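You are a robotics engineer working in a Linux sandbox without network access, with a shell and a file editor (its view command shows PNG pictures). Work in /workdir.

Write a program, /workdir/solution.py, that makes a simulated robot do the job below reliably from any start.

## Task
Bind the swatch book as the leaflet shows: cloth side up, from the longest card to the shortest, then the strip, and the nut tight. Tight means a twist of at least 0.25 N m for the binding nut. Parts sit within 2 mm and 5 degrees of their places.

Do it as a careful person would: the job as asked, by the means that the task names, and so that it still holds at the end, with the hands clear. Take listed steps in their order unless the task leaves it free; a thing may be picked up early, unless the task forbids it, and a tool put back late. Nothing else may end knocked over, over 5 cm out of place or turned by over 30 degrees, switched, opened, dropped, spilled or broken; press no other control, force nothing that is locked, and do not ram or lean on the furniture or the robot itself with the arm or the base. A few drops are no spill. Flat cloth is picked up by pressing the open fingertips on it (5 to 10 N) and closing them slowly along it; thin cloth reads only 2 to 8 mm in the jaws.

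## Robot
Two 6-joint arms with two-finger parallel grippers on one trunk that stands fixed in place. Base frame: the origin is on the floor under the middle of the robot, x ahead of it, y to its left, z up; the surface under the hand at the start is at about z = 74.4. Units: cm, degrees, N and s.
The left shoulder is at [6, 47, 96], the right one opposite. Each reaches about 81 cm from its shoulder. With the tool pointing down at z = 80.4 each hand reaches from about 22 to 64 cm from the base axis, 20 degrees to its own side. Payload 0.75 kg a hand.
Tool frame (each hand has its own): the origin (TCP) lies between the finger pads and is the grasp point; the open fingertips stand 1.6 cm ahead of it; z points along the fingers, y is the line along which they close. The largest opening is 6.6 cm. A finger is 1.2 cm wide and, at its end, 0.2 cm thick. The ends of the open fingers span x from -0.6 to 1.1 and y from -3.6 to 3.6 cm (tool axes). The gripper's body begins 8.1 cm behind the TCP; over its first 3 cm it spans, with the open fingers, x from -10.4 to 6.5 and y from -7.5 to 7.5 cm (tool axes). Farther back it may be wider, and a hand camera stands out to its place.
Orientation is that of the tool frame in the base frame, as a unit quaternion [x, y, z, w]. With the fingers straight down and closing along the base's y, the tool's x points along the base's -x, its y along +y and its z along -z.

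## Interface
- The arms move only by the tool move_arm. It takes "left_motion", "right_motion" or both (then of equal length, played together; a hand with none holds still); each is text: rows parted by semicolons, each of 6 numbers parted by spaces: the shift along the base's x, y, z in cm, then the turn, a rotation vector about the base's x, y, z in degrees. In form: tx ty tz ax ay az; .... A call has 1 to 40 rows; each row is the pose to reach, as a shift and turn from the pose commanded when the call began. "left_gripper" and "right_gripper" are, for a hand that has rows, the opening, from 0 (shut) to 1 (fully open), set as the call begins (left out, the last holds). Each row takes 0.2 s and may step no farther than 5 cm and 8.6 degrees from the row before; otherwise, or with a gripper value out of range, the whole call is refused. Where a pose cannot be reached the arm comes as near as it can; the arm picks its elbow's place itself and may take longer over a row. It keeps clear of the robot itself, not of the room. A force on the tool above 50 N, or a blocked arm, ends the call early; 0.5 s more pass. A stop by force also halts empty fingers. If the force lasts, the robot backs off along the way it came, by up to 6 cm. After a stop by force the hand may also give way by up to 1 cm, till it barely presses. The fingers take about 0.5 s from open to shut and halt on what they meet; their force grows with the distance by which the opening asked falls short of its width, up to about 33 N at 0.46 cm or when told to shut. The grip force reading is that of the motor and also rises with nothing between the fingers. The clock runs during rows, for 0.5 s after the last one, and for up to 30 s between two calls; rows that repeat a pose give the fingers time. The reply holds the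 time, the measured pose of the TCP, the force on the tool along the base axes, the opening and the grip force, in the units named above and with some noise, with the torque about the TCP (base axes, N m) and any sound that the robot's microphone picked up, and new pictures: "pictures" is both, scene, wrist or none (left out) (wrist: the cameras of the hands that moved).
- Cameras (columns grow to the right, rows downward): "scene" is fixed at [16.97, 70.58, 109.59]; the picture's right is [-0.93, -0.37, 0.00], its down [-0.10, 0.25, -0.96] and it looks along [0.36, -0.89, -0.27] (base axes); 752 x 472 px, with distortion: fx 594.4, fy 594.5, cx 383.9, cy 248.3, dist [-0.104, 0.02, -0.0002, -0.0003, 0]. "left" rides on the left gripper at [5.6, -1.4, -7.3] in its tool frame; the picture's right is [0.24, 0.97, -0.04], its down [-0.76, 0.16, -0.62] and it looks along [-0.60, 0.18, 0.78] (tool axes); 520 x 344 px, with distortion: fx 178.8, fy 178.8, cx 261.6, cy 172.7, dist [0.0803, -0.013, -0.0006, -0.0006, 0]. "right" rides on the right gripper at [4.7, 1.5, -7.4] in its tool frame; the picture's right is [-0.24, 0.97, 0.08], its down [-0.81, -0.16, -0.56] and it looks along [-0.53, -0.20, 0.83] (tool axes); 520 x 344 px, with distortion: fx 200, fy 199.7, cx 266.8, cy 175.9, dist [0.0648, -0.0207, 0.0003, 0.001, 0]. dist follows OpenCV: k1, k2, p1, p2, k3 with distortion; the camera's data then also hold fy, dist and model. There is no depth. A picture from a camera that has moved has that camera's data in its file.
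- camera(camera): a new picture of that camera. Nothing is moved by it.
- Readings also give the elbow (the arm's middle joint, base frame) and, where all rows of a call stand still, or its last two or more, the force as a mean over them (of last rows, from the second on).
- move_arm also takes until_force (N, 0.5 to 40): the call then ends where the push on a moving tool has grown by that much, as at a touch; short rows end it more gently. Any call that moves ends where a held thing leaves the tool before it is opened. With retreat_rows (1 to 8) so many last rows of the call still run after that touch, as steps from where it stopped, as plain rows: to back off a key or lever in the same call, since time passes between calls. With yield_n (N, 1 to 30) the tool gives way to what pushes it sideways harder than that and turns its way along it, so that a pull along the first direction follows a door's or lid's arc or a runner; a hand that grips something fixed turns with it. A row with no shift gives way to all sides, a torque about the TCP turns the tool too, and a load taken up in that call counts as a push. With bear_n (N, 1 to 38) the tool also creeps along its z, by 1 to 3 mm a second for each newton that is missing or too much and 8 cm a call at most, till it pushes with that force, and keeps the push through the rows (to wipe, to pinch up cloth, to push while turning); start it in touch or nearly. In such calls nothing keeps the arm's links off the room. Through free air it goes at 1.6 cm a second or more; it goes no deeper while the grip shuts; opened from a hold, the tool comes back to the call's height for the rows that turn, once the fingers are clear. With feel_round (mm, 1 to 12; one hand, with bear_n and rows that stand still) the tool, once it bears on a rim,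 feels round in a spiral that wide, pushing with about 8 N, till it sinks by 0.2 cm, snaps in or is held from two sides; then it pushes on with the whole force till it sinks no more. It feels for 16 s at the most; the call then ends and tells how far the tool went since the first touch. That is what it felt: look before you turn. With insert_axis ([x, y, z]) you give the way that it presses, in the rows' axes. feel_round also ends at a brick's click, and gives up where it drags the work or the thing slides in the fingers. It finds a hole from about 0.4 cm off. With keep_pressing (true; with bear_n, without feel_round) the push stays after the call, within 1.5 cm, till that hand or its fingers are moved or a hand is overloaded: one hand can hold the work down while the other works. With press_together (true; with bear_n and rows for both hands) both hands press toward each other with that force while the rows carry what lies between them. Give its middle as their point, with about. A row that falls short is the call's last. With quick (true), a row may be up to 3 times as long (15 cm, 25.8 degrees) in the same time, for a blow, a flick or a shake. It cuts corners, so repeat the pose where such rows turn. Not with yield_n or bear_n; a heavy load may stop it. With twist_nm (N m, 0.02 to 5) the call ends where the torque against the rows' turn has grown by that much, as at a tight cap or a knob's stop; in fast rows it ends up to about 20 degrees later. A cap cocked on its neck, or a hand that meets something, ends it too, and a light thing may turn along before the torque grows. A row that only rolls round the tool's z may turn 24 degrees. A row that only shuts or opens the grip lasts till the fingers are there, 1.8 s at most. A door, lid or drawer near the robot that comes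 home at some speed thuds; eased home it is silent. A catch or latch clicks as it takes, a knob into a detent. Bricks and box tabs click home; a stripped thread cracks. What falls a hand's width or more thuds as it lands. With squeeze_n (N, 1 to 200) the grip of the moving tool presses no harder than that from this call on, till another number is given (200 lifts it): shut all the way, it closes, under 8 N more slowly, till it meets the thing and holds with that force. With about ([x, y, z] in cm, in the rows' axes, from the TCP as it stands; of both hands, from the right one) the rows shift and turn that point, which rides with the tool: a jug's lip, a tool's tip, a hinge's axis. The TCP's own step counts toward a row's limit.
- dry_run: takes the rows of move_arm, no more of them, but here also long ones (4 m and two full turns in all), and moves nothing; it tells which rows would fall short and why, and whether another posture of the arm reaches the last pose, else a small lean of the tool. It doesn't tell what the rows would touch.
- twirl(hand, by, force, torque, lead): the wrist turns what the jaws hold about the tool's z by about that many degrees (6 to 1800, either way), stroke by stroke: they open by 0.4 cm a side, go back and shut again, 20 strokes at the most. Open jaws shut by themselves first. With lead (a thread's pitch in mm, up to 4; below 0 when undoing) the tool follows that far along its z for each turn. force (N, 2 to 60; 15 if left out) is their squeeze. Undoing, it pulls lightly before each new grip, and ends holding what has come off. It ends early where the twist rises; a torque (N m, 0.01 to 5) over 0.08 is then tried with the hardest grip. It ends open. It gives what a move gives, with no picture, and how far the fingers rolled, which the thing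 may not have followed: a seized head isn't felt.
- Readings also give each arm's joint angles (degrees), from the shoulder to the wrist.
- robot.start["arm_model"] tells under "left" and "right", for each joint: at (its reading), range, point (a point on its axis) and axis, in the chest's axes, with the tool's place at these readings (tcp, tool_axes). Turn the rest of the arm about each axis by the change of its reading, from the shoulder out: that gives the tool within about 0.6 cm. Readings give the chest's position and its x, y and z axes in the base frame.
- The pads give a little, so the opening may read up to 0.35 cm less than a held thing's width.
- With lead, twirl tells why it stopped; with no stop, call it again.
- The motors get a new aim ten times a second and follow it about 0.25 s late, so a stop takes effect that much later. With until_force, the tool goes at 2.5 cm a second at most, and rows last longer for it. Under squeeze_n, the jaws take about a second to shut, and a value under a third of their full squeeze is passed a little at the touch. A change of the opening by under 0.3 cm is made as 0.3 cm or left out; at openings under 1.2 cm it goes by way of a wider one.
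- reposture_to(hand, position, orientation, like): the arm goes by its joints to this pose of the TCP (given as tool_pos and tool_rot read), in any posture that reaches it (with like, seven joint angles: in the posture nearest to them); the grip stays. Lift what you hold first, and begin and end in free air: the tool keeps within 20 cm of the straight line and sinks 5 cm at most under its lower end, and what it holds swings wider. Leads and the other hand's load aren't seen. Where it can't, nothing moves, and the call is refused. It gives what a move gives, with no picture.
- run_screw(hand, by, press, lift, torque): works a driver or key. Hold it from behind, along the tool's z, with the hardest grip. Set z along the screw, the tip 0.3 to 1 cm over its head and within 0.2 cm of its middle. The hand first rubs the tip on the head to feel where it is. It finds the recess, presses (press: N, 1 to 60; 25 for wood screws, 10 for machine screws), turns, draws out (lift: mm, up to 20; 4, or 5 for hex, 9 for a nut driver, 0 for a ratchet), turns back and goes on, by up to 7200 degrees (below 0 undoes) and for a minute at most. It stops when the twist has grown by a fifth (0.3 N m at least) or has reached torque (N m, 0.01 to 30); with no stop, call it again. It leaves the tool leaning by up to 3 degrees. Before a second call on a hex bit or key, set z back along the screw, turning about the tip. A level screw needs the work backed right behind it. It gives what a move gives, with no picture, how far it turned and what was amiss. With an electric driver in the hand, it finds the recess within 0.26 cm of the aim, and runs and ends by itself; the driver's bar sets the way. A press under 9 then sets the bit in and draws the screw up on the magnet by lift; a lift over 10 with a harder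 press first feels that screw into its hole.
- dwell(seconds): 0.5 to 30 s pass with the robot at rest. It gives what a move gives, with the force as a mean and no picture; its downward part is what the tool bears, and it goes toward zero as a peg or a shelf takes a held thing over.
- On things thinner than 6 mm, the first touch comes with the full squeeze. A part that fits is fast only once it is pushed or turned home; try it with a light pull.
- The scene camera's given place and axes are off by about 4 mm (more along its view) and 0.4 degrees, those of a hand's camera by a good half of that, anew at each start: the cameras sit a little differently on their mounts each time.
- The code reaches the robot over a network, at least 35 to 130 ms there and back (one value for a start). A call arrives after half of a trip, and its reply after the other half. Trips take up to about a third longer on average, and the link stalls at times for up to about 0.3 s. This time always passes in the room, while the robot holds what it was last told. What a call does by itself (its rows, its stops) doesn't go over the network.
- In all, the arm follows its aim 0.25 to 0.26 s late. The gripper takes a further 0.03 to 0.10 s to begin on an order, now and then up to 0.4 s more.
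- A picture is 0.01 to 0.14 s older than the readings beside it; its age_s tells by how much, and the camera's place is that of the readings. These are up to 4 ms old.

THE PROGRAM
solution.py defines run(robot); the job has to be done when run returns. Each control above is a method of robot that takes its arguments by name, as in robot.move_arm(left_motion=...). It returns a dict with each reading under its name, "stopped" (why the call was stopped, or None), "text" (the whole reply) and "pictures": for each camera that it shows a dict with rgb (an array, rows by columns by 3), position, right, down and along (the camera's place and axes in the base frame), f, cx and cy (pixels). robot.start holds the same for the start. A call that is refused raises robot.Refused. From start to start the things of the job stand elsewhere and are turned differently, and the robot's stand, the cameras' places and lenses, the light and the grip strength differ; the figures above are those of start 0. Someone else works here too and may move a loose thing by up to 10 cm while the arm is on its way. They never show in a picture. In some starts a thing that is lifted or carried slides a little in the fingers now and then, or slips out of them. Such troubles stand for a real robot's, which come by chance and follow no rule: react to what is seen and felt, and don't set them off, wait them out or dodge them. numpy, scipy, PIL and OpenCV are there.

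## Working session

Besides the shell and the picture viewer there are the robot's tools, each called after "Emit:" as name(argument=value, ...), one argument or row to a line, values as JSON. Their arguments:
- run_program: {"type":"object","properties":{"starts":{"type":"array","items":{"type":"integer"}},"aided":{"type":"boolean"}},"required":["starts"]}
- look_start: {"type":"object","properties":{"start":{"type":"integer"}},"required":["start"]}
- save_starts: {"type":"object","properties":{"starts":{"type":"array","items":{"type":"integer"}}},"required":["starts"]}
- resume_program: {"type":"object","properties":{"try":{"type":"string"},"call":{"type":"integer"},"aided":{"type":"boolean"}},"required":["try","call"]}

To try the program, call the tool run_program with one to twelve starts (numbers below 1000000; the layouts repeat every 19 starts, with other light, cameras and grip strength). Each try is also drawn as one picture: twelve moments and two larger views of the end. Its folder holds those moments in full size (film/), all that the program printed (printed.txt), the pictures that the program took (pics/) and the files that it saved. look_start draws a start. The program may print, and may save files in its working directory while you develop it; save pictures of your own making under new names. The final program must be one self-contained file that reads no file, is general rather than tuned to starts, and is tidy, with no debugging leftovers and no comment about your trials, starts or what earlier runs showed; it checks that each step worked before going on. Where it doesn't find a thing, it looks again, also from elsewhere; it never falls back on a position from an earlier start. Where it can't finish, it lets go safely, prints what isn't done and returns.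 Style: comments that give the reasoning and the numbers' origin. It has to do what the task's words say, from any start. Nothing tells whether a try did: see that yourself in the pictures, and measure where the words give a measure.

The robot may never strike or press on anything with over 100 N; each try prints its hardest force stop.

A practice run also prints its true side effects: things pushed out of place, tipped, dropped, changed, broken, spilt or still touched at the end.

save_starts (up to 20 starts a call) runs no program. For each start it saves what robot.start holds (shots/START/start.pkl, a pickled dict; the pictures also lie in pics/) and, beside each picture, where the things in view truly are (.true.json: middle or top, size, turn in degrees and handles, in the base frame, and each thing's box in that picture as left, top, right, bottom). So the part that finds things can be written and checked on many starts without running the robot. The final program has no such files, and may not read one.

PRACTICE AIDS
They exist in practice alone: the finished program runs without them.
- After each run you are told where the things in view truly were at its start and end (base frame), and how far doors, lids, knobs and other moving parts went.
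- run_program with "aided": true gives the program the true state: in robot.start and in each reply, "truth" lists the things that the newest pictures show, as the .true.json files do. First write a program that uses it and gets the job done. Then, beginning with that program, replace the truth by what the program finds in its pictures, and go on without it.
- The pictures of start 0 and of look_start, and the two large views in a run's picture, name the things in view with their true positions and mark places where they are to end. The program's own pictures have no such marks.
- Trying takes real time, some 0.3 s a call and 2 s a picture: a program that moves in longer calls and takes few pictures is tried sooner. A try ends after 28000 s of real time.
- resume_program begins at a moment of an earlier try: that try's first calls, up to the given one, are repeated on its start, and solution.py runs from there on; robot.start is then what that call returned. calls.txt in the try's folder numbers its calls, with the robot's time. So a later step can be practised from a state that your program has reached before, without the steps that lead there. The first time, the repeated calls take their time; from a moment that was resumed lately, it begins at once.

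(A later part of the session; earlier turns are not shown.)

```bash
cd /workdir && cat src/p3.py src/p4.py
```

```text
# Corners of one finger with its knuckle, from its inner face outward (tool axes).
FINGER = np.array([[.6, 0, 1.6], [.6, .3, 1.6], [-.6, 0, 1.6], [-.6, .3, 1.6], [1.1, 2.2, -2.2], [1.3, 3.6, -3],
                   [1.3, 4.2, -4.3], [1.3, 3.5, -5.5], [-1.3, 4.2, -4.3], [-1.3, 3.5, -5.5], [1.3, 0, -6],
                   [-1.6, 0, -6], [-1.6, 0, -7.5], [1, 0, -7.5], [0, 3, -7.5]])


class View:
    """A hand camera's picture, placed by the arm's calibration as it stands."""

    def __init__(self, arm, picture):
        self.arm, self.q, self.rgb = arm, arm.q, picture['rgb']
        self.focal = np.array([picture['f'], picture['fy']])
        self.centre = np.array([picture['cx'], picture['cy']])
        self.dist = np.array(picture['dist'], float)
        self.smooth = cv2.GaussianBlur(self.rgb.astype(np.float32), (0, 0), .7) * arm.balance
        self.free = np.pad(np.ones(np.subtract(self.rgb.shape[:2], 6), np.uint8), 3)
        self.place()
        for side in (-1, 1):
            self.hide(apply(self.tool, (FINGER + [0, arm.width / 2, 0]) * [1, side, 1]), 5)

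    def placed(self):
        tool = self.arm.true_pose(self.q)
        return tool, tool @ at(*self.arm.errors[6:9]) @ self.arm.mount

    def place(self):
        self.tool, self.camera = self.placed()
        self.eye = self.camera[:3, 3]

    def hide(self, corners, margin):
        """Rule out what lies behind a convex body."""
        points = np.concatenate([s * corners[:, None] + (1 - s) * corners for s in (0, .2, .35, .5)]).reshape(-1, 3)
        ahead = (points - self.eye) @ self.camera[:3, 2] > .3
        if ahead.any():
            hull = cv2.convexHull(self.project(points[ahead]).round().astype(np.int32))
            cv2.fillConvexPoly(self.free, hull, 0)
            cv2.polylines(self.free, [hull], True, 0, 2 * margin)

    def project(self, points):
        local = (points - self.eye) @ self.camera[:3, :3]
        x = local[..., :2] / np.maximum(local[..., 2:], .05)
        r2 = np.minimum((x * x).sum(-1, keepdims=True), 3.)
        k = self.dist
        skew = 2 * k[2:4] * x[..., :1] * x[..., 1:] + k[3:1:-1] * (r2 + 2 * x * x)
        return (x * (1 + k[0] * r2 + k[1] * r2 ** 2) + np.clip(skew, -.05, .05)) * self.focal + self.centre

    def sees(self, points):
        pixel = np.clip(self.project(points), 0, np.subtract(self.free.shape[::-1], 1)).round().astype(int)
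        return (self.free[pixel[..., 1], pixel[..., 0]] > 0) & (unit(points - self.eye) @ self.camera[:3, 2] > .53)

    def rays(self, pixels):
        """Directions of pixels in the camera's own axes."""
        K = np.array([[self.focal[0], 0, self.centre[0]], [0, self.focal[1], self.centre[1]], [0, 0, 1]])
        x = cv2.undistortPointsIter(np.array(pixels, float).reshape(-1, 1, 2), K, self.dist, None, None, (3, 30, 1e-6))
        return unit(np.c_[x[:, 0], np.ones(len(x))])

    def colours(self, points):
        pixels = self.project(points).astype(np.float32)
        found = cv2.remap(self.smooth, pixels.reshape(len(pixels), -1, 2), None, cv2.INTER_LINEAR,
                          borderMode=cv2.BORDER_REPLICATE)
        return found.reshape(points.shape)

    def from_above(self, z, slant=2.2):
        """The picture drawn onto the level z: colours, where they are valid, and their places."""
        span = (self.eye[2] - z) * np.sqrt(slant ** 2 - 1)
        low = np.maximum(np.floor(self.eye[:2] - span), MAP_LOW)
        high = np.minimum(np.ceil(self.eye[:2] + span), MAP_HIGH)
        points = grid(low, high, z, MAP_RES)
        valid = self.sees(points) & (norm(points[..., :2] - self.eye[:2]) < span)
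        return self.colours(points), valid, points


MAP_LOW, MAP_HIGH, MAP_RES = np.array([8, -65]), np.array([88, 65]), 8


def grid(low, high, z, res):
    x, y = np.meshgrid(np.arange(low[0], high[0], 1 / res), np.arange(low[1], high[1], 1 / res), indexing='ij')
    return np.dstack([x, y, np.full_like(x, z)])


def match_views(views, z):
    """Features seen twice, as rows (view, view, ray, ray). Drawn from above, all views look alike."""
    sift, features, rows = cv2.SIFT_create(contrastThreshold=.015), [], []
    for index, view in enumerate(views):
        image, valid, points = view.from_above(z, 2.6)
        keys, marks = sift.detectAndCompute(cv2.cvtColor(image, cv2.COLOR_RGB2GRAY).astype(np.uint8),
                                            cv2.erode(valid.astype(np.uint8), np.ones((7, 7))))
        if len(keys) > 1:
            places = points[0, 0] + np.array([(k.pt[1], k.pt[0], 0) for k in keys]) / MAP_RES
            features.append((index, places, view.rays(view.project(places)), marks,
                             np.array([k.angle * DEG for k in keys]), np.array([k.size for k in keys])))
    for n, (i, places, rays, marks, angles, sizes) in enumerate(features):
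        for j, places2, rays2, marks2, angles2, _ in features[:n]:
            gap = np.sqrt(np.abs((marks ** 2).sum(1)[:, None] + (marks2 ** 2).sum(1) - 2 * marks @ marks2.T))
            gap[(norm(places[:, None] - places2) > 8) | (np.abs(wrap(angles[:, None] - angles2)) > 30 * DEG)] = 999
            best, ranked = gap.argmin(1), np.sort(gap, 1)
            clear = (ranked[:, 0] < 220) & (ranked[:, 0] < .75 * ranked[:, 1]) & (sizes < 16)
            rows += [(i, j, *rays[k], *rays2[best[k]]) for k in np.nonzero(clear)[0]]
    return np.array(rows)


def calibrate(arms, views, matches):
    """Find the arms' errors that make the rays of matched features meet. Returns the points where they do."""
    i, j = matches[:, :2].T.astype(int)
    readings = np.array([v.arm.forward(v.q)[:3, 3] for v in views])
    spread, first = np.tile(ERROR_SPREAD, len(arms)), np.concatenate([arm.errors for arm in arms])

    def rays(errors):
        for arm, values in zip(arms, errors.reshape(len(arms), -1)):
            arm.errors = values.copy()
        for view in views:
            view.place()
        T = np.array([v.camera for v in views])
        return (np.einsum('nij,nj->ni', T[i, :3, :3], matches[:, 2:5]), T[i, :3, 3],
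                np.einsum('nij,nj->ni', T[j, :3, :3], matches[:, 5:8]), T[j, :3, 3] - T[i, :3, 3])

    def misses(x, soft):
        a, _, b, base = rays(first + x * spread)
        pixels = 190 * (np.cross(a, b) * base).sum(1) / np.sqrt(norm(np.cross(a, base)) ** 2
                                                                 + norm(np.cross(b, base)) ** 2 + .1)
        # On the whole the tool is where it is read, within some millimetres.
        off = np.array([v.tool[:3, 3] for v in views]) - readings
        return np.r_[np.sign(pixels) * np.sqrt(np.log1p((pixels / soft) ** 2)), x, off.ravel() / 1.]

    x = np.zeros(len(spread))
    for soft in (8, 2, .7):
        x = least_squares(misses, x, args=(soft,), max_nfev=12).x
    a, eye, b, base = rays(first + x * spread)
    across = np.cross(a, b)
    meet = (norm(across) > .15) & (np.abs((unit(across) * base).sum(1)) < .25)
    depth = (np.cross(base, b) * across).sum(1) / (norm(across) ** 2 + 1e-9)
    return (eye + a * depth[:, None])[meet]


ERROR_SPREAD = np.r_[np.array([1, 1, 1, 3, 2, 3]) * DEG, .03, .03, .03, .3, .3, .3]


# An edge point is a row: place (3), direction (3), outward normal (3) and the mix of colour
# channels that gets brighter along the normal (3); all zero stands for any change of colour.
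WHITER, BRIGHTER, ANY = np.array([0, .5, .5]), np.ones(3) / 3, np.zeros(3)


def line(a, b, normal, mix, step=.25):
    a, b = np.array(a, float), np.array(b, float)
    count = max(3, int(norm(b - a) / step))
    return np.c_[np.linspace(a, b, count + 2)[1:-1], np.tile(np.r_[unit(b - a), normal, mix], (count, 1))]


def circle(centre, radius, mix, count=12):
    angles = np.arange(count) * 2 * np.pi / count
    out = np.c_[np.cos(angles), np.sin(angles), 0 * angles]
    return np.c_[centre + radius * out, np.cross([0, 0, 1], out), out, np.tile(mix, (count, 1))]


def rectangle(back, front, half, mix):
    return np.r_[line([front, -half, 0], [front, half, 0], [1, 0, 0], mix),
                 line([back, -half, 0], [back, half, 0], [-1, 0, 0], mix),
                 line([back, half, 0], [front, half, 0], [0, 1, 0], mix),
                 line([back, -half, 0], [front, -half, 0], [0, -1, 0], mix)]


def facing(edges, eye):
    return ((eye - edges[:, :3]) * edges[:, 6:9]).sum(1) > 0


def silhouette(edges, eye, depth):
    """Where a side face is in view, the outline runs along its lower edge."""
    edges[facing(edges, eye), 2] -= depth
    return edges


def find_edges(view, T, edges, radius):
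    """Search across each edge. Gives places, pixels per cm of their shift, misses in pixels and weights."""
    places = apply(T, edges[:, :3])
    if not len(edges):
        return places, places, places[:, 0], places[:, 0]
    pixels = view.project(places)
    slope = np.stack([(view.project(places + .01 * e) - pixels) / .01 for e in np.eye(3)], 1)
    along = unit(np.einsum('ni,nij->nj', edges[:, 3:6] @ T[:3, :3].T, slope))
    across = along[:, ::-1] * [1, -1]
    across *= np.sign(np.einsum('ni,nij,nj->n', edges[:, 6:9] @ T[:3, :3].T, slope, across))[:, None]
    steps = np.arange(-radius - 1, radius + 1.01, .5)
    probes = pixels[:, None] + steps[:, None] * across[:, None]
    profile = sum(cv2.remap(view.smooth, (probes + s * along[:, None]).astype(np.float32), None, cv2.INTER_CUBIC,
                            borderMode=cv2.BORDER_REPLICATE) for s in (-.7, .7)) / 2
    change, mix = profile[:, 2:] - profile[:, :-2], edges[:, None, 9:]
    rise = np.where(mix.any(2), (change * mix).sum(2), norm(change) / np.sqrt(3))
    peak = (rise[:, 1:-1] >= rise[:, 2:]) & (rise[:, 1:-1] > rise[:, :-2])
    merit = np.sqrt(np.maximum(peak * rise[:, 1:-1], 0)) * np.exp(-.5 * (steps[2:-2] / radius) ** 2)
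    k, n = merit.argmax(1), np.arange(len(places))
    before, top, after = rise[n, k], rise[n, k + 1], rise[n, k + 2]
    miss = steps[k + 2] + np.clip(.25 * (before - after) / np.minimum(before - 2 * top + after, -1e-6), -.5, .5)
    weight = np.clip((top * peak[n, k] - 1.5) / 6, 0, 1)
    return places, np.einsum('nij,nj->ni', slope, across), miss, weight


def fit(T, model, views, spread, radii=(6, 4, 3, 2, 2), anchor=None):
    """Move a body's pose till its edges lie on the pictures' edges.

    `spread` tells how far it may plausibly shift (3), turn (3) and grow (1), in the axes of `anchor`.
    Returns the pose, the growth, and the share of the visible edge points that were found.
    """
    anchor = level(T) if anchor is None else anchor
    start, x, prior = inv(anchor) @ T, np.zeros(7), 1 / np.square(spread)
    for radius in radii:
        rows, misses, weights, crosswise = [], [], [], []
        for view in views:
            edges = model(apply(inv(T), view.eye))
            edges[:, :3] *= 1 + x[6]
            edges = edges[view.sees(apply(T, edges[:, :3]))]
            places, slope, miss, weight = find_edges(view, T, edges, radius)
            local = slope @ anchor[:3, :3]
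            rows.append(np.c_[local, np.cross(apply(inv(anchor), places) - x[:3], local),
                              ((places - T[:3, 3]) * slope).sum(1)])
            misses.append(miss)
            weights.append(weight)
            crosswise.append(np.abs(edges[:, 6]) > .7)
        A, miss, weight, cross = map(np.concatenate, (rows, misses, weights, crosswise))
        step = np.zeros(7)
        for soft in (radius, radius / 2, radius / 4):
            w = weight / (1 + ((miss - A @ step) / soft) ** 2) / radius
            step = np.linalg.solve(A.T @ (A * w[:, None]) + np.diag(prior), A.T @ (miss * w) - prior * x)
        x += step
        T = anchor @ pose(x[:3], x[3:6]) @ start
    # A long part that has slid along itself still shows its sides, so its few cross edges count as much as they do.
    found = weight * (np.abs(miss - A @ step) < 1.)
    return T, x[6], np.sqrt(np.prod([(found[group].sum() + 1) / (group.sum() + 2) for group in (cross, ~cross)]))


def refit(part, T, views, spread, anchor=None):
    """Fit a part near a pose, and from 2 and 4 spreads off unless nearly all its edges are found at once.

    Returns the best pose and its share of edges. The nearest fit is given up only for a clearly better one.
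    """
    anchor, fits = level(T) if anchor is None else anchor, []
    for off in [np.zeros(6)] + [k * step for k in (2, -2, 4, -4) for step in np.diag(spread) if step.sum() > .045]:
        start = anchor @ pose(off[:3], off[3:])
        radii = (8, 5, 3, 2, 2) if fits else (5, 3, 2, 2)
        fits.append(fit(start @ inv(anchor) @ T, part.edges, views, spread + [1e-5], radii, start)[::2])
        if fits[-1][1] > .8:
            break
    return max(fits, key=lambda f: f[1] + .06 * (f is fits[0]))


class Part:
    """A part of the book. Its frame lies on its top face at the middle hole, with x toward the head."""

    def __init__(self, kind, scale, T, length=None):
        self.kind, self.scale, self.T = kind, scale, T
        self.held, self.snags, self.layers, self.height, self.colour = None, [], [], 0., None
        self.length = length or {'back': BACK_LENGTH, 'strip': 2 * HEAD, 'nut': 2 * NUT_RADIUS}[kind]
        self.name = 'card %d' % (CARD_LENGTHS.index(length) + 1) if kind == 'card' else kind

    def outline(self, eye):
        """The edges, but for the holes, as seen from a point of the part's frame."""
        eye = eye / self.scale
        if self.kind == 'back':
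            edges = silhouette(rectangle(BACK_HEAD - BACK_LENGTH, BACK_HEAD, BACK_HALF, BRIGHTER), eye, THICK['back'])
        elif self.kind == 'nut':
            edges = silhouette(circle([0, 0, -.1], NUT_RADIUS - GLARE, ANY, 36), eye, .88)
        elif self.kind == 'strip':
            edges = silhouette(rectangle(GLARE - HEAD, HEAD - GLARE, HALF - GLARE, ANY), eye, THICK['strip'])
        else:
            tail, half = HEAD - self.length, HALF - RIM
            edges = silhouette(rectangle(tail - GLARE, HEAD + GLARE, HALF + GLARE, -WHITER), eye, THICK['card'] / 2)
            # In the hand's shadow the white head may be darker than what lies behind it.
            edges[edges[:, 0] > CLOTH, 9:] = ANY
            edges = np.r_[edges, line([CLOTH, -half, 0], [CLOTH, half, 0], [1, 0, 0], WHITER),
                          line([tail + .5, half, 0], [CLOTH, half, 0], [0, 1, 0], WHITER),
                          line([tail + .5, -half, 0], [CLOTH, -half, 0], [0, -1, 0], WHITER)]
        edges[:, :3] *= self.scale
        return edges

    def edges(self, eye):
        """All edges in view. The back's include those of the layers on it, which hide one another."""
        edges = self.outline(eye)
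        for layer in self.layers:
            rays = (eye - edges[:, :3]) / (eye[2] - edges[:, 2:3])
            crossings = [edges[:, :3] + share * (layer.height - edges[:, 2:3]) * rays for share in (0, .5, 1)]
            own = layer.outline(eye - [0, 0, layer.height])
            own[:, 2] += layer.height
            edges = np.r_[edges[layer.gap(crossings, np.eye(4)).min(0) > .1], own]
        for y, radius in {'back': [], 'nut': HOLES[:1]}.get(self.kind, HOLES):
            edges = np.r_[edges, circle([0, y * self.scale, -.1 * (self.kind == 'nut')], radius * self.scale, BRIGHTER)]
        return edges

    @property
    def stack(self):
        return sum(layer.thick for layer in self.layers)

    @property
    def thick(self):
        return THICK[self.kind] * self.scale

    @property
    def half(self):
        return {'back': BACK_HALF, 'nut': NUT_RADIUS}.get(self.kind, HALF) * self.scale

    @property
    def head(self):
        return {'back': BACK_HEAD, 'nut': NUT_RADIUS}.get(self.kind, HEAD) * self.scale

    @property
    def tail(self):
        return self.head - self.length * self.scale

    def gap(self, points, T=None):
        """How far points lie outside the outline, seen from above."""
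        local = apply(inv(level(self.T if T is None else T)), points)
        return np.max([local[..., 0] - self.head, self.tail - local[..., 0], np.abs(local[..., 1]) - self.half], 0)

    def corners(self, T=None):
        box = [[x, y, z] for x in (self.head, self.tail) for y in (self.half, -self.half) for z in (0, -self.thick)]
        return apply(self.T if T is None else T, box)


HEAD, HALF, RIM, CLOTH = 1.3, 2.8, .15, -1.35
HOLES = ((0, .33), (1.9, .23), (-1.9, .23))
BACK_HEAD, BACK_LENGTH, BACK_HALF = 1.9, 18.4, 3.4
NUT_RADIUS = 1.22
GLARE = .02
POST_HEIGHT, PIN_HEIGHT = 3.8, 2.6
THICK = {'back': .4, 'card': .3, 'strip': .8, 'nut': 1.4}
CARD_LENGTHS = (16.5, 14.5, 12.5, 10.5, 8.5, 6.5)


def find_fingers(arm, views):
    """Find how the camera truly sits in the hand: in the mean of many pictures only the open fingers stay sharp."""
    outline = (([.79, 3.31, 1.58], [-.2, 3.32, 1.58], [0, -1, 0]), ([-.2, 3.32, 1.58], [-.47, 3.32, 0], [0, -1, 0]),
               ([.79, 3.31, 1.58], [1, 3.9, .6], [1, 0, 1]))
    edges = np.concatenate([line(a * m, b * m, n * m, BRIGHTER, .15)
                            for m in np.array([[1, 1, 1], [1, -1, 1]]) for a, b, n in outline])
    mean = copy.copy(views[0])
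    mean.smooth, mean.free = np.mean([v.smooth for v in views], 0), np.ones_like(mean.free)
    T, _, share = fit(mean.tool, lambda eye: edges.copy(), [mean], [1, 1, 1] + [1e-5] * 4,
                         (14, 10, 6, 4, 2, 2), mean.tool)
    arm.errors[6:9] -= apply(inv(mean.tool), T[:3, 3])
    return share
```

```bash
cd /workdir && cat src/p5.py
```

```text
TABLE_GREY = 170


def unevenness(colours):
    return cv2.morphologyEx(np.log(colours + 15), cv2.MORPH_GRADIENT, np.ones((3, 3))).max(-1)


def balance_colours(arm, views, z):
    """Scale a camera's channels so that the table, most of what is plain in its view, is a standard grey."""
    points = grid((36, -50), (62, 50), z, 1)
    samples = [v.colours(points)[v.sees(points) & (unevenness(v.colours(points)) < .06)] for v in views]
    arm.balance = TABLE_GREY / np.median(np.concatenate(samples), 0)
    for view in views:
        view.smooth *= arm.balance


def consensus(views, points, measure=View.colours, best=5):
    """The median of a measure over those views that see each point best; zero where none sees it."""
    values = np.array([measure(v, points) for v in views])
    detail = np.array([v.sees(points) * (v.eye[2] - points[..., 2]) / norm(v.eye - points) ** 2 for v in views])
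    used = (detail > 0) & (detail >= np.sort(detail, 0)[-best:][0])
    ranked = np.sort(np.where(used[..., None], values, np.inf), 0)
    middle = np.take_along_axis(ranked, used.sum(0)[None, ..., None] // 2, 0)[0]
    return np.where(np.isfinite(middle), middle, 0)


def brassiness(colours):
    """Near 0.5 for brass, 0 for what is grey, and low for what is red or dark."""
    red, green, blue = np.moveaxis(colours, -1, 0)
    return (np.minimum(red, green) - blue) / (red + 25)


def blur(image, sigma):
    return cv2.GaussianBlur(image.astype(np.float32), (0, 0), sigma)


def shifted(image, offset):
    return np.roll(image, -np.round(offset).astype(int), (0, 1))


def peaks(score, radius, least):
    top = (score >= cv2.dilate(score, np.ones((2 * radius + 1,) * 2))) & (score > least)
    return sorted(zip(*np.nonzero(top)), key=lambda cell: -score[cell])


def nearest_views(views, point, count=6):
    return sorted((v for v in views if v.sees(point)), key=lambda v: norm(v.eye - point))[:count]


def find_back(views, z):
    """The back is a dark rectangle with a brighter table on all four sides and brass posts at one end."""
    points = grid(MAP_LOW, MAP_HIGH, z, 2)
    light = blur(np.log(consensus(views, points).max(-1) + 20), 1)
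    rim = rectangle(-BACK_LENGTH / 2, BACK_LENGTH / 2, BACK_HALF, ANY)[::5]
    yaws, scores = np.arange(0, 180, 6) * DEG, []
    for yaw in yaws:
        inner, outer = (np.array([shifted(light, 2 * p[:2]) for p in apply(at(yaw=yaw), rim[:, :3] + d * rim[:, 6:9])])
                        for d in (-1.2, 1.2))
        scores.append(np.percentile(outer, 20, 0) - np.percentile(inner, 90, 0))
    found = []
    for cell in peaks(np.max(scores, 0), 8, .15)[:4]:
        ends = [at(*points[cell], yaws[np.argmax(scores, 0)[cell]] + turn) @ at(BACK_LENGTH / 2 - BACK_HEAD)
                for turn in (0, np.pi)]
        for T in ends:
            back = Part('back', 1., T)
            for radii in ((14, 10, 6, 4), (3, 2, 2)):
                back.T, growth, share = fit(back.T, back.edges, views, [1, 1, 1, 1e-4, 1e-4, .1, .05], radii)
                back.scale *= 1 + growth
            posts = apply(back.T, [[0, y * back.scale, h] for y, _ in HOLES for h in (.5, 1, 1.5, 2)])
            brass = np.mean([brassiness(v.colours(posts)).mean() for v in nearest_views(views, posts[0])] or [0])
            if share > .6 and brass > .07 and abs(back.scale - 1) < .2:
                found.append((brass, back))
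    print('back', [(round(float(b), 2), round(p.scale, 3)) for b, p in found])  #DBG
    return max(found, key=lambda f: f[0])[1] if found else None


def whiteness(colours):
    return np.log(colours[..., 1:].mean(-1) + 15)


def sightings(view, z, scale):
    """Likely parts in one picture, as (score, kind, pose on the level z).

    A hole is darker than the whole of a ring round it. Cards and strip show three in a row, the nut one in brass.
    """
    image, valid, points = view.from_above(z, 1.9)
    grey = blur(whiteness(image), .1 * MAP_RES)
    ring = circle([0, 0, 0], .62 * MAP_RES, ANY, 16)[:, :2]
    spots = (np.min([shifted(grey, p) for p in ring], 0) - grey) * valid
    wide, yaws, rows = cv2.dilate(spots, np.ones((3, 3))), np.arange(0, 180, 4) * DEG, []
    for yaw in yaws:
        step = at(yaw=yaw)[:2, 1] * HOLES[1][0] * scale * MAP_RES
        rows.append(np.min([spots, shifted(wide, step), shifted(wide, -step)], 0)
                    + .03 * (spots + shifted(spots, step) + shifted(spots, -step)))
    row, turn = np.max(rows, 0), yaws[np.argmax(rows, 0)]
    brass = brassiness(image)
    nut = 2 * spots * np.clip(np.sort([shifted(brass, 1.2 * p) for p in ring], 0)[4], 0, .4)
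    return ([(row[c], 'plate', at(*points[c], turn[c])) for c in peaks(row, MAP_RES, .06)]
            + [(nut[c], 'nut', at(*points[c])) for c in peaks(nut, MAP_RES, .2)])


def all_sightings(views, z, scale):
    """The sightings of all views, best first, as (kind, pose, eye)."""
    found = [(*sighting, view.eye) for view in views for sighting in sightings(view, z, scale)]
    return [sighting[1:] for sighting in sorted(found, key=lambda s: -s[0])]


def on_ray(P, T, eye):
    return norm(np.cross(P[:3, 3] - eye, unit(T[:3, 3] - eye))) < .6


def along_ray(part, T, eye, views):
    """Slide a sighting along its ray to where the other views see its holes too."""
    holes = [0] if part.kind == 'nut' else [y * part.scale for y, _ in HOLES]
    ray = (eye - T[:3, 3]) / (eye[2] - T[2, 3])
    poses = [at(*ray * dz) @ T for dz in np.arange(-2.2, 3.5, .15)]
    probes = np.array([[[x, y + v, 0] for x, v in ((0, 0), (.6, 0), (-.6, 0), (0, .6), (0, -.6))] for y in holes])
    points = np.array([apply(P, probes) for P in poses])
    score = 0
    for view in views:
        grey = whiteness(view.colours(points))
        score = score + (np.clip(grey[..., 1:].min(2) - grey[..., 0], 0, 1) * view.sees(points[..., 0, :])).sum(1)
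    return poses[np.argmax(score)]


def contrast(views, points, step):
    """How much the colour differs between the two sides of each point."""
    def measure(view, points):
        return norm(np.log((15 + view.colours(points + step)) / (15 + view.colours(points - step))))[..., None]
    return consensus(views, points, measure, 3)[..., 0]


def length_scores(T, scale, views):
    """For each card length: the contrast at its tail and along its sides, against that within its cloth."""
    x = np.arange(CLOTH - .7, HEAD - max(CARD_LENGTHS) - .5, -.1)
    points = apply(T, scale * np.array([[[u, y, 0] for y in np.linspace(-HALF, HALF, 9)] for u in x]))
    across = np.median(contrast(views, points[:, 1:-1], .2 * T[:3, 0]), 1) + .04
    sides = contrast(views, points[:, [0, -1]], .3 * T[:3, 1]) + .04
    return np.array([np.log(across[np.abs(x - tail - RIM) < .45].max() / across[x > tail + 1].max())
                     + np.log(np.percentile(sides[x > tail], 30, 0)).mean() for tail in HEAD - np.array(CARD_LENGTHS)])


def identify(kind, T, eye, scale, views):
    """What a sighting may be, as a list of (merit, part). A card may point either way from its holes."""
    part, near = Part('nut' if kind == 'nut' else 'strip', scale, T), nearest_views(views, T[:3, 3])
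    part.T = along_ray(part, T, eye, near)
    spread = [.3, .3, .3, .03, .03, .1, 1e-5]
    red, _, blue = np.median(consensus(near, apply(part.T, [[x, y, 0] for x in (-.7, .7) for y in (-1, 1)])), 0)
    options = [(0, part)]
    # A card's head is white, the strip is brown.
    if kind == 'plate' and blue > .86 * red and blue > .5 * TABLE_GREY:
        options = []
        for turn in (0, np.pi):
            card = Part('card', scale, part.T @ at(yaw=turn), min(CARD_LENGTHS))
            T = level(fit(card.T, card.edges, near, spread, (4, 3, 2))[0])
            scores = length_scores(T, scale, views)
            options.append((scores.max() / 10, Part('card', scale, T, CARD_LENGTHS[scores.argmax()])))
    found = []
    for score, part in options:
        T, _, share = fit(part.T, part.edges, near, spread, (4, 3, 2, 2))
        part.T = squared(T)
        part.share = share  #DBG
        if share + score > .5:
            found.append((share + score, part))
    return found


def find_parts(views, z, scale):
    """The loose parts in these views, by name. Each name and each place goes to its best claimant."""
    found, parts = [], {}
    for kind, T, eye in all_sightings(views, z, scale):
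        if not any(on_ray(part.T, T, eye) and merit > .7 for merit, part in found):
            found += identify(kind, T, eye, scale, views)
    for merit, part in sorted(found, key=lambda f: -f[0]):
        if part.name not in parts and all(norm(part.T[:3, 3] - p.T[:3, 3]) > 2.2 * scale for p in parts.values()):
            parts[part.name] = part
            part.merit = merit  #DBG
    return parts


def find_again(part, views, z, guesses, others):
    """The pose of a part that was dropped or moved, or None. It may lie askew on something."""
    sighted = []
    for kind, T, eye in all_sightings(views, z, part.scale):
        if (kind == 'nut') == (part.kind == 'nut') and not any(on_ray(P, T, eye) for P in sighted + others):
            sighted.append(along_ray(part, T, eye, nearest_views(views, T[:3, 3])))
    turns = (0, np.pi) if part.kind == 'card' else (0,)
    tilts = [(0, 0), (0, .15), (0, -.15), (0, .3), (0, -.3), (.25, 0), (-.25, 0)]
    fits = []
    for T in guesses + [T @ at(yaw=turn) @ pose(turn=(*tilt, 0)) for T in sighted[:8] for turn in turns for tilt in tilts]:
        near = nearest_views(views, T[:3, 3], 4)
        if len(near) > 1:
            fits.append(fit(T, part.edges, near, [.3, .3, .3, .1, .1, .1, 1e-5], (8, 5, 3, 2, 2))[::2])
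    for T, share in sorted(fits, key=lambda f: -f[1]):
        part.share = share  #DBG
        if share > .5 and all(norm((T - P)[:3, 3]) > 1 for P in others):
            if part.kind != 'card' or CARD_LENGTHS[length_scores(T, part.scale, views).argmax()] == part.length:
                return squared(T)
    return None


def find_book(book, views):
    """The pose of the back with layers on it, or None. It is known by the row of their colours."""
    points, parts = grid(MAP_LOW, MAP_HIGH, book.T[2, 3], 2), [book] + book.layers
    unlike = []
    for part in parts:
        ratio = np.log((consensus(views, points + [0, 0, part.height]) + 20) / (part.colour + 20))
        # Shadows change the brightness more than the hue.
        unlike.append(np.minimum(2 * norm(ratio - .7 * ratio.mean(-1, keepdims=True)), 1))
    marks = np.array([[x, y, 0] for x in np.arange(book.tail + .6, book.head) for y in (-2, 0, 2)])
    tops = np.max([i * (part.gap(marks, np.eye(4)) < 0) for i, part in enumerate(parts)], 0)
    yaws = np.arange(0, 360, 5) * DEG
    scores = np.array([1 - np.mean([shifted(unlike[top], 2 * p[:2]) for top, p in zip(tops, apply(at(yaw=yaw), marks))], 0)
                       for yaw in yaws])
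    fits = [(None, FOUND)]
    for cell in peaks(scores.max(0) * (norm(points - book.T[:3, 3]) < 20), 3, .2)[:5]:
        near = nearest_views(views, points[cell], 4)
        if near:
            fits.append(refit(book, at(*points[cell], yaws[scores.argmax(0)[cell]]), near, LYING))
            print('  book %.2f %.2f' % (scores.max(0)[cell], fits[-1][1]), six(fits[-1][0]))  #DBG
    return max(fits, key=lambda f: f[1])[0]


FOUND = .45
LYING = [.5, .5, .03, .004, .004, .05]
```

```bash
cd /workdir && cat src/p6.py
```

```text
def distances(mask):
    return cv2.distanceTransform(mask.astype(np.uint8), cv2.DIST_L2, 5) / 2


class Table:
    """Maps, 2 cells per cm, of the room on the table and of how high things may stand."""

    def __init__(self, views, back, loose):
        def measure(view, points):
            colours = view.colours(points)
            return np.dstack([unevenness(colours), np.ptp(np.log(colours + 15), axis=-1), colours.mean(-1) / TABLE_GREY])

        self.z = back.T[2, 3] - back.thick
        self.points = grid(MAP_LOW, MAP_HIGH, self.z, 2)
        x = self.points[:, 0, 0]
        gaps = np.min([part.gap(self.points) for part in loose], 0)
        edge, tint, light = np.moveaxis(consensus(views, self.points, measure), -1, 0)
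        bare = (edge < .14) & (tint < .18) & (np.abs(light - 1) < .5) & (gaps > 0) | (back.gap(self.points) < 1.2)
        # Blank paper looks like table. The leaflets stand beyond the parts, behind their own lower edge.
        far = x > x[(gaps < 3).any(1)].max()
        bare[far] = np.minimum.accumulate(bare[far])
        count, patch = cv2.connectedComponents(bare.astype(np.uint8), connectivity=4)
        bare &= (np.bincount(patch[gaps < 9], minlength=count) > 200)[patch]
        self.room = distances(bare) - distances(~bare)
        # Unknown things may rise as steeply as a leaflet. The rests are low, and before the table is nothing.
        self.heights = np.where(gaps < 4, 2., np.minimum(3 - 2 * self.room, gaps - 2))
        self.heights[bare | ~np.maximum.accumulate(bare)] = 0

    @staticmethod
    def read(values, points):
        cell = np.clip((2 * (points[..., :2] - MAP_LOW)).round().astype(int), 0, np.subtract(values.shape, 1))
        return values[cell[..., 0], cell[..., 1]]

    def clearance(self, part, places, others):
        room = np.min([self.room] + [other.gap(self.points) - 1 for other in others], 0)
        marks = [[x, y, 0] for x in np.linspace(part.tail, part.head, 2 + int(part.length / 2.5))
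                 for y in (-part.half, 0, part.half)]
        return self.read(room, apply(places, marks)).min(-1)

    def places(self, part, others):
        """Poses in which the part can lie on the table: the roomiest of each block of 3 cm, 3 cm and 3 turns."""
        step = 6 if part.kind in ('card', 'back') else 10
        shifts = grid((20, -54), (65, 54), self.z + part.thick, 1).reshape(15, 3, 36, 3, 3).swapaxes(1, 2)
        found = []
        for yaws in np.arange(0, 360, step).reshape(-1, 3):
            T = np.tile([at(yaw=yaw * DEG) for yaw in yaws], (15 * 36, 9, 1, 1, 1))
            T[..., :3, 3] = shifts.reshape(-1, 9, 1, 3)
            T = T.reshape(-1, 27, 4, 4)
            room = self.clearance(part, T, others)
            found.append(T[np.arange(len(T)), room.argmax(1)][room.max(1) > -.6])
        return np.concatenate(found)

    def crowding(self, tools, others):
        """A cost of tool poses for how deep the hand's body would dip into what stands about."""
        heights = self.heights.copy()
        for back in (part for part in others if part.kind == 'back'):
            heights[back.gap(self.points) < .5] = 2
            heights[norm(self.points - back.T[:3, 3]) < 3] = back.thick + POST_HEIGHT * back.scale
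        body = apply(tools, HAND)
        return 3 * np.maximum(self.z + self.read(heights, body) + .5 - body[..., 2], 0).max(-1)


# Outermost points of the hand (tool axes): knuckles, rail, motor block and camera.
HAND = np.array([[x, side * y, z] for side in (1, -1) for x, y, z in (
    (0, 5.5, -2.2), (0, 7.5, -4.3), (-2.5, 7.5, -7), (2.5, 7.5, -7), (-10.4, 2, -8.5), (-7, 2, -8.5), (6.5, 2, -6.5))])
FLIP = pose(turn=(np.pi, 0, 0))
TIP, PAD = 1.6, .3
REGRASP, HOPELESS = 4, 60


def grasp(part, back=0., lean=0., turn=0.):
    """The tool's pose in the part's frame."""
    if part.kind == 'back':
        height, bite = (POST_HEIGHT - .9) * part.scale, .8
    elif part.kind == 'card':
        height, bite = -part.thick / 2, .55
    elif part.kind == 'nut':
        height, bite = -.55 * part.scale, .55 - .5 * abs(np.sin(lean))
    else:
        height, bite = -part.thick / 2, part.thick / 2 - .1 - .5 * abs(np.sin(lean))
    return at(-back, 0, height, turn) @ pitch(lean) @ FLIP @ at(-PAD / 2 if part.kind == 'nut' else -PAD, 0, bite - TIP)


def span(part, G):
    """The part's width between the fingers, and the opening to come down with."""
    if part.kind == 'back':
        return .55 * part.scale, 1.9
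    width = 2 * (part.half if abs(G[1, 1]) > .7 else part.head)
    return width, min(width + 1.3, OPENING)


def fingertips(tool, opening):
    return apply(tool, [[x, side * (opening / 2 + .3), TIP] for x in (-.25, .8) for side in (1, -1)])


def tightness(room):
    return np.where(room > -.6, np.maximum(2 - room, 0) ** 2, np.inf)


class Routes:
    """All ways to bring a part somewhere, directly or by laying it on the table and taking it anew.

    Costs are arrays by (place, arm, grasp).
    """

    def __init__(self, part, others, arms, table):
        self.part, self.arms, self.table = part, arms, table
        backs = np.arange(.3, -part.tail - .8, 2.4) if part.kind == 'card' else [0]
        turns = {'card': (0, 180), 'strip': (0, 90, 180, 270), 'nut': range(0, 360, 30),
                 'back': (0, 60, 90, 120, 180, 240, 270, 300)}[part.kind]
        leans = {'back': np.arange(-42, 43, 7), 'nut': np.arange(-30, 31, 10)}.get(part.kind, np.arange(-36, 37, 6))
        back, lean, turn = np.reshape(np.meshgrid(backs, leans, turns), (3, -1))
        self.grasps = np.array([grasp(part, *g) for g in zip(back, lean * DEG, turn * DEG)])
        own = (lean / 20) ** 2
        # On the bare table a leaning finger gets only a corner on a card's edge.
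        flat = (lean / 5) ** 2 * (part.kind == 'card')
        # A card is threaded held at its holes, with the camera ahead of it. The nut is put on upright.
        self.final = np.where({'card': (back > 1) | (turn > 0), 'nut': lean}.get(part.kind, 0), np.inf, 0)
        self.first = self.effort(part.T[None], others)[0] + own + self.jostle(others)
        if part.T[2, 3] < table.z + 1.2:
            self.first += flat
        self.places = table.places(part, [other for other in others if other.kind != 'back'])
        self.laying = self.effort(self.places, others)
        detour = norm(self.places[:, :3, 3] - part.T[:3, 3]) / 30
        self.taking = self.laying + own + flat + REGRASP + detour[:, None, None]

    def effort(self, places, others):
        tools = places[:, None] @ self.grasps
        return np.stack([arm.strain(tools) for arm in self.arms], 1) + self.table.crowding(tools, others)[:, None]

    def jostle(self, others):
        """A cost of grasps whose fingers come down close to other parts, or where they were stopped before."""
        tips = np.array([fingertips(self.part.T @ G, span(self.part, G)[1]) for G in self.grasps])
        gaps = [other.gap(tips) for other in others] + [norm(tips - point) - .6 for point in self.part.snags]
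        return 3 * np.clip(.6 - np.array(gaps), 0, 1.5).max(-1).sum(0)

    def best(self, ending, others):
        """The cheapest route, given the costs of ending by (goal, arm, grasp).

        Returns its cost and its first leg: the arm, the grasp, and the place on the table or else the goal's number.
        """
        room = tightness(self.table.clearance(self.part, self.places, others))
        ahead = direct = ending.min(0) + self.final
        for _ in range(2):
            via = self.laying + (room + (self.taking + ahead).min((1, 2)))[:, None, None]
            ahead = np.minimum(direct, via.min(0))
        a, g = np.unravel_index((self.first + ahead).argmin(), ahead.shape)
        place = self.places[via[:, a, g].argmin()] if ahead[a, g] < direct[a, g] else None
        return (self.first + ahead)[a, g], self.arms[a], self.grasps[g], place, ending[:, a, g].argmin()


def seats(part, back):
    """The part's poses at the tip of the post, in the back's frame."""
    count = {'card': 1, 'strip': 2, 'nut': 12}[part.kind]
    return np.array([at(0, 0, POST_HEIGHT * back.scale + part.thick, 2 * np.pi * i / count) for i in range(count)])


def holds(back, places, helper, turner, table):
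    """Poses of the shut fingertips on the tail of the longest card, and their costs by (place, pose)."""
    options = np.array([at(-14.5 * back.scale, -1.8 * np.sin(yaw), THICK['card'], yaw) @ pitch(-lean * DEG)
                        @ at(yaw=turn) @ FLIP @ at(-PAD, 0, -TIP)
                        for yaw in np.arange(-105, 106, 15) * DEG for lean in (15, 25, 33) for turn in (0, np.pi)])
    tools = places[:, None] @ options
    # Seen from above, the two forearms stay 20 cm apart where they can; 15 is what wrists and hands need.
    shares = np.array([[.7], [.85], [1]])
    mine = helper.shoulder + shares * helper.wrist(tools)[:, :, None]
    other = turner.shoulder + shares * (places[:, None, None, :3, 3] - turner.shoulder)
    apart = norm((mine[:, :, None] - other[:, :, :, None])[..., :2]).min((2, 3))
    # The turning hand's rail sweeps 7.9 cm round the post.
    sweep = norm(apply(options, HAND)[..., :2]).min(1) - 7.9
    return options, helper.strain(tools) + table.crowding(tools, []) + tightness(np.minimum(apart / 2 - 8, sweep - 1.3))


def upright_strain(arm, places):
    return arm.strain(places[:, None] @ np.array([at(z=3, yaw=yaw) @ FLIP for yaw in (0, np.pi)])).min(1)


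def screwing_cost(back, places, turner, helper, table):
    return upright_strain(turner, places) + holds(back, places, helper, turner, table)[1].min(1)


def ending_costs(routes, back):
    """Costs of bringing a part onto the post, by (seat, arm, grasp)."""
    return routes.effort(back.T @ at(z=-1.5) @ seats(routes.part, back), [])


def work_place(back, loose, arms, table):
    """Where the back should lie so that the whole job costs least."""
    own = Routes(back, loose, arms, table)
    routes = [Routes(part, [other for other in loose if other is not part], arms, table) for part in loose]
    places = np.r_[back.T[None], own.places]
    either = np.max([upright_strain(arm, places) for arm in arms], 0)
    fixed = (np.minimum(screwing_cost(back, places, *arms, table), screwing_cost(back, places, *arms[::-1], table))
             + np.r_[0, tightness(table.clearance(back, own.places, loose))])
    totals = {}
    for k in {0, *np.argsort(fixed + np.minimum(either, 4))[:30]}:
        moved = Part('back', back.scale, places[k])
        costs = [r.best(ending_costs(r, moved), [moved] + loose[i + 1:])[0] for i, r in enumerate(routes)]
        totals[k] = sum(costs) + fixed[k] + (k and own.best(own.effort(places[k][None], []), loose)[0] + REGRASP)
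    return places[min(totals, key=totals.get)]
```

```bash
cd /workdir && sed -n 1,330p src/p7.py
```

```text
ORDER = ['card %d' % (i + 1) for i in range(len(CARD_LENGTHS))] + ['strip', 'nut']
SURVEY = ((26, 36, 96, 0, 0), (40, 38, 96, 0, 0), (49, 26, 96, 0, 12), (46, 10, 95, -15, 15), (36, 0, 94, 0, 0),
          (24, 10, 94, 0, 0), (38, 14, 88, 60, 15), (36, 18, 88, -80, -15), (40, 20, 89, -160, 0))


class Job:
    def __init__(self, robot):
        self.robot = robot
        self.arms = [Arm(robot, name) for name in ('right', 'left')]
        self.arm, self.back, self.table = self.arms[0], None, None
        self.loose, self.undone, self.free_twists = {}, ORDER + ['tightening'], []

    # Moving about

    @staticmethod
    def parked(arm):
        return at(24, 34 * arm.side, 96) @ DOWN

    def rise(self, arm, height=8):
        gap = self.table.z + height + TIP - arm.tool[2, 3] if self.table else 0
        if gap > 1:
            arm.move(at(z=gap) @ arm.tool, step=1.5)

    def travel(self, arm, goal, height=8, **options):
        """Go over everything on the table to a pose."""
        self.rise(arm, height)
        gap = max(self.table.z + height + TIP - goal[2, 3], 0)
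        arm.swing(at(z=gap) @ goal, **options)
        if gap:
            arm.move(goal)

    def park(self, arm):
        if norm((arm.tool - self.parked(arm))[:3, 3]) > 3:
            self.rise(arm)
            arm.swing(self.parked(arm))

    def use(self, arm):
        """One arm works at a time; the other waits aside."""
        self.park(self.other(arm))
        self.arm = arm

    def other(self, arm):
        return self.arms[arm is self.arms[0]]

    # Looking

    def survey(self, shift=0.):
        views = []
        for arm in self.arms:
            self.use(arm)
            self.rise(arm)
            for x, y, z, yaw, lean in SURVEY:
                arm.move(at(x + shift, (y - shift) * arm.side, z, yaw * arm.side * DEG) @ pitch(-lean * DEG) @ DOWN,
                         opening=OPENING)
                views.append(arm.look())
        return views

    def set_up(self):
        """Calibrate the arms on the scene itself, then find the parts and the room on the table."""
        views = [View(arm, self.robot.start['pictures'][arm.name]) for arm in self.arms]
        for arm in self.arms:
            arm.reposture(self.parked(arm))
        views += self.survey()
        for arm in self.arms:
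            find_fingers(arm, [v for v in views if v.arm is arm])
        z = np.median(calibrate(self.arms, views, match_views(views, 76))[:, 2])
        for arm in self.arms:
            balance_colours(arm, [v for v in views if v.arm is arm], z - 2)
        for shift in (0, 3, -3):
            views += self.survey(shift) if shift else []
            self.back = find_back(views, z - 1.5)
            found = find_parts(views, z, self.back.scale) if self.back else {}
            if len(found) == len(ORDER):
                self.loose = {name: found[name] for name in ORDER}
                self.table = Table(views, self.back, self.others(self.back))
                for part in self.others(None):
                    spots = [[x * part.tail, y * part.half, 0] for x in (.5, .7) for y in (-.3, .3)]
                    part.colour = np.median(consensus(views, apply(part.T, spots)), 0)
                return
        raise Hopeless('not all parts were found')

    def others(self, part):
        return [other for other in [self.back, *self.loose.values()] if other is not part]

    def track(self, part, view):
        """Bring a lying part's pose up to date, unless it is hidden. One picture tells little about its height."""
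        if part is self.back:
            part.T = at(z=self.table.z + part.thick - part.T[2, 3]) @ part.T
        if view.sees(apply(part.T, part.edges(apply(inv(part.T), view.eye))[:, :3])).mean() < .12:
            print('  hidden', part.name)  #DBG
            return
        T, share = refit(part, part.T, [view], LYING)
        print('  track', part.name, six(inv(part.T) @ T)[[0, 1, 2, 5]], '%.2f' % share)  #DBG
        if share < FOUND:
            snap(part.name + ' lost', view, [part])  #DBG
            raise Lost(part)
        part.T = squared(T)

    def in_hand(self, part):
        """Measure how the part sits in the fingers. Returns the view, with what the part hides ruled out."""
        view = self.arm.look()
        spread = [.2, .1, .2, .002, .002, 1e-4] if part.kind == 'nut' else [.3, .1, .2, .02, .1, .03]
        T, share = refit(part, view.tool @ part.held, [view], spread, view.tool @ at(PAD, 0, 1))
        print('  hand', six(inv(view.tool @ part.held) @ T), '%.2f' % share, self.arm.width)  #DBG
        if share < FOUND:
            snap(part.name + ' not in hand', view, [part])  #DBG
            raise Failed('the %s is not seen in the hand' % part.name)
        part.T, part.held = T, inv(view.tool) @ T
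        view.hide(part.corners(), 4)
        return view

    def look_round(self, point):
        """Pictures of a place from four sides, as near to that as the better placed arm gets."""
        arm = min(self.arms, key=lambda a: norm(a.shoulder - point) - 6 * (a is self.arm))
        self.use(arm)
        outward = point - arm.shoulder
        centre = at(*point[:2], self.table.z + 14, np.arctan2(outward[1], outward[0]) + 40 * DEG * arm.side)
        views = []
        for x, y in ((-7, -6), (-7, 6), (0, 5), (0, -5)):
            self.travel(arm, centre @ at(x, y) @ pitch(-12 * DEG) @ DOWN, opening=OPENING)
            views.append(arm.look())
        return views

    def perches(self, part):
        """Poses of a part that has fallen onto the post: seated, or caught by the side pins with its tail down."""
        back = self.back
        gap = (POST_HEIGHT - CATCH if part.kind == 'nut' else PIN_HEIGHT) * back.scale - back.stack
        tilt = np.arctan(gap / part.tail) * (part.kind == 'card')
        seat = back.T @ at(z=back.stack + part.thick)
        return [seat] + [seat @ at(z=gap, yaw=yaw * DEG) @ pitch(tilt) for yaw in range(-60, 61, 10)]

    def search(self, part):
        """Find a part anew: first round its last place, then all over the table."""
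        views = []
        for shift in (None, 0, 3):
            views += self.look_round(part.T[:3, 3]) if shift is None else self.survey(shift)
            if part is not self.back:
                others = [other.T for other in self.loose.values() if other is not part]
                T = find_again(part, views, self.table.z + 1.5, [part.T] + self.perches(part), others)
            elif part.layers:
                T = find_book(part, views)
            else:
                found = find_back(views, self.table.z + part.thick)
                T = found.T if found else None
            print('search', part.name, shift, T is not None and six(T))  #DBG
            if T is not None:
                part.T = T
                snap(part.name + ' found', nearest_views(views, T[:3, 3])[0], [part])  #DBG
                return
        raise Hopeless('the %s is nowhere to be seen' % part.name)

    # Handling

    def floor(self, part, points):
        """The height of what lies under a part at these points."""
        bottom = part.corners()[:, 2].min()
        tops = [bottom if bottom < self.table.z + .3 else self.table.z]
        under = [(other, other.T) for other in self.others(part)]
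        under += [(layer, self.back.T @ at(z=layer.height)) for layer in self.back.layers]
        return max(tops + [T[2, 3] for other, T in under
                           if other.gap(points, T).min() < .5 and T[2, 3] < part.T[2, 3] - .2])

    def pick(self, part, G):
        arm, (width, opening) = self.arm, span(part, G)
        self.travel(arm, at(z=6) @ part.T @ G, opening=opening)
        for height in (3, 1.9 if part is self.back else 1.4):
            self.track(part, arm.look())
            arm.move(at(z=height) @ part.T @ G)
        self.track(part, arm.look())
        snap(part.name + ' hover', View(arm, arm.reply['pictures'][arm.name]), [part])  #DBG
        # Where a card lies flat on something, the fingertips stop just over that and then press on it lightly.
        goal = part.T @ G
        tips = fingertips(goal, width)
        lack = max(self.floor(part, tips) - tips[:, 2].min() - .15, 0) * (part.kind == 'card')
        goal = at(z=lack) @ goal
        arm.settle(at(z=.35) @ goal, (.2, .1, .2), 3)
        arm.move(goal, step=1, learn=False)
        print('  err', six(inv(goal) @ arm.tool)[:3], arm.reply[arm.name + '_force'], 'lack %.2f' % lack)  #DBG
        if arm.tool[2, 3] > goal[2, 3] + .45:
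            part.snags += list(fingertips(goal, opening))
            raise Failed('the fingers did not get down beside the ' + part.name)
        arm.grip(0, 6, squeeze_n=20)
        if not width - .4 < arm.width < width + .3:
            part.snags += list(fingertips(goal, opening)[:1])
            raise Failed('the fingers missed the ' + part.name)
        part.held = inv(arm.tool) @ part.T

    def lift(self, part):
        self.arm.move(at(z=5) @ self.arm.tool, step=1.5)
        view = self.in_hand(part)
        snap(part.name + ' lifted', view, [part])  #DBG

    def let_go(self, part):
        self.arm.grip(self.arm.width + .9)
        part.held = None
        self.arm.move(at(z=5) @ self.arm.tool, step=1.5)

    def lay(self, part, T):
        """Put a held part down on the table. Unseen in the hand, it is taken to sit as it last did."""
        arm = self.arm
        self.travel(arm, at(z=5) @ T @ inv(part.held), 12 if part is self.back else 8)
        with suppress(Failed):
            self.in_hand(part)
        goal = T @ inv(part.held)
        goal = at(z=max(self.table.z - fingertips(goal, arm.width)[:, 2].min(), 0)) @ goal
        arm.move(at(z=1.5) @ goal)
        arm.move(at(z=.05) @ goal, step=.5, learn=False)
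        part.T = at(*(arm.tool @ part.held)[:2, 3], T[2, 3], yaw_of(arm.tool @ part.held))
        self.let_go(part)

    def over_post(self, part, seat, z, x=0.):
        """The tool's pose that has the held part's underside z over the tip of the post."""
        return self.back.T @ at(x, 0, z) @ seat @ inv(part.held)

    def above(self, part, seat):
        return (inv(self.back.T @ seat) @ self.arm.tool @ part.held)[2, 3]

    def sight(self, part):
        """Measure the held part and the book in one picture, so that the camera's errors cancel."""
        self.track(self.back, self.in_hand(part))

    def thread(self, part, seat):
        """Peck at the post till the middle hole takes it. The soft arm bears a miss with under 10 N."""
        arm = self.arm
        self.travel(arm, self.over_post(part, seat, 2.5, -4))
        self.sight(part)
        for _ in range(6):
            arm.move(self.over_post(part, seat, .9, -2))
            self.sight(part)
            arm.move(self.over_post(part, seat, .7))
            arm.settle(self.over_post(part, seat, .3), (.07, .07, .2), 4)
            for depth in (-.5, -.9):
                arm.move(self.over_post(part, seat, depth), step=.25, learn=False)
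                print('  peck', (inv(self.back.T @ seat) @ arm.tool @ part.held)[:3, 3], arm.reply[arm.name + '_force'])  #DBG
                if not -.5 < self.above(part, seat) < -.1:
                    break
            self.sight(part)
            snap(part.name + ' pecked', View(arm, arm.reply['pictures'][arm.name]), [part, self.back]); compare(self, part)  #DBG
            if self.nut_holds(part) if part.kind == 'nut' else self.on_post(part) and self.above(part, seat) < -.45:
                return
            arm.move(at(z=.9 - self.above(part, seat)) @ arm.tool, learn=False)
        raise Failed('the %s did not go onto the post' % part.name)

    def nut_holds(self, nut):
        """Pull lightly: a nut that has caught the thread takes the book's head along."""
        arm, back, low = self.arm, self.back, self.arm.tool
        arm.move(at(z=1.2) @ low, step=.3, learn=False)
        view, rise = arm.look(), arm.tool[2, 3] - low[2, 3]
        view.hide(nut.corners(view.tool @ nut.held), 4)
        lifted = at(*(arm.tool - low)[:3, 3]) @ back.T @ pitch(rise / back.tail)
        T, share = max((refit(back, T, [view], [.2, .2, .2, .004, .02, .02]) for T in (back.T, lifted)), key=lambda f: f[1])
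        print('  pull %.2f' % rise, six(inv(back.T) @ T), '%.2f' % share); compare(self, nut)  #DBG
        if T[2, 3] - back.T[2, 3] < rise / 2:
            return False
        arm.move(at(z=-rise) @ arm.tool, step=.3, learn=False)
        return True

    def lower(self, part, seat):
        """Slide a part down the post and over the side pins, till the fingertips nearly meet the stack."""
        arm = self.arm
        overhang = max(part.thick, -fingertips(inv(part.held), arm.width)[:, 2].min())
        end = self.back.stack + overhang + .2 - seat[2, 3]
        start = self.above(part, seat)
        for z in np.linspace(start, end, int(max(start - end, 0) / .9) + 2)[1:]:
            for _ in range(4):
                arm.move(self.over_post(part, seat, z), step=.4, learn=False)
                print('  down %.2f %.2f' % (z, self.above(part, seat) - z))  #DBG
                if self.above(part, seat) < z + .4:
                    break
                # It has come down on the side pins: ease off and line it up again.
                arm.move(self.over_post(part, seat, min(self.above(part, seat) + .3, -.5)), learn=False)
                self.sight(part)

    def on_post(self, part):
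        return part is not self.back and norm((part.T - self.back.T)[:2, 3]) < .6

    def seated(self, part):
        """Whether a part is on the post and lies square on the layer under it. The nut is still to be run down."""
        off = inv(self.back.T @ at(z=self.back.stack + part.thick)) @ part.T
        turn = wrap(2 * yaw_of(off)) / 2 if part.kind == 'strip' else yaw_of(off)
        print('  seat', six(off))  #DBG
        return self.on_post(part) and (part.kind == 'nut' or off[2, 3] < .4 and max(tilt_of(off), abs(turn)) < 5 * DEG)

    def inspect(self, part):
        """Measure the book and a part just put on it. Two pictures 5 cm apart give the heights."""
        arm, back = self.arm, self.back
        views = [arm.look()]
        arm.move(at(-2, 4.5 * arm.side, 1) @ arm.tool)
        views.append(arm.look())
        tilt = .01 if part.kind == 'nut' else .1
        T, share = refit(part, part.T, views, [.3, .3, .3, tilt, tilt, tilt])
        print('  inspect %.2f' % share)  #DBG
        if share < FOUND:
            raise Lost(part)
        part.T = T
        for view in views:
            view.hide(part.corners(), 3)
        T, share = refit(back, back.T, views, [.3, .3, .1, .004, .004, .05])
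        snap(part.name + ' seat', views[0], [part, back])  #DBG
        if share < FOUND:
            raise Lost(back)
        back.T = level(T)
        compare(self, part)  #DBG

    def get_clear(self, part):
        """Free the hand: what it holds is left on the post if it is over the tip, and else put on the table."""
        arm, back = self.arm, self.back
        arm.grip(None)
        if part.held is not None:
            part.T = arm.tool @ part.held
            threaded = self.on_post(part) and self.above(part, seats(part, back)[0]) < -.2
            if threaded or arm.width < .15:
                part.held = None
        if part.held is None:
            arm.grip(max(arm.width + .9, 2))
        self.rise(arm, 10)
        for each in self.arms:
            each.reposture(each.reading)
        if part.held is not None:
            self.put_down(part)

    def put_down(self, part):
        others = self.others(part)
        places = self.table.places(part, others)
        tools = places @ inv(part.held)
        costs = (self.arm.strain(tools) + self.table.crowding(tools, others)
                 + tightness(self.table.clearance(part, places, others)) + norm(places[:, :3, 3] - part.T[:3, 3]) / 30)
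        self.lay(part, places[costs.argmin()])
```

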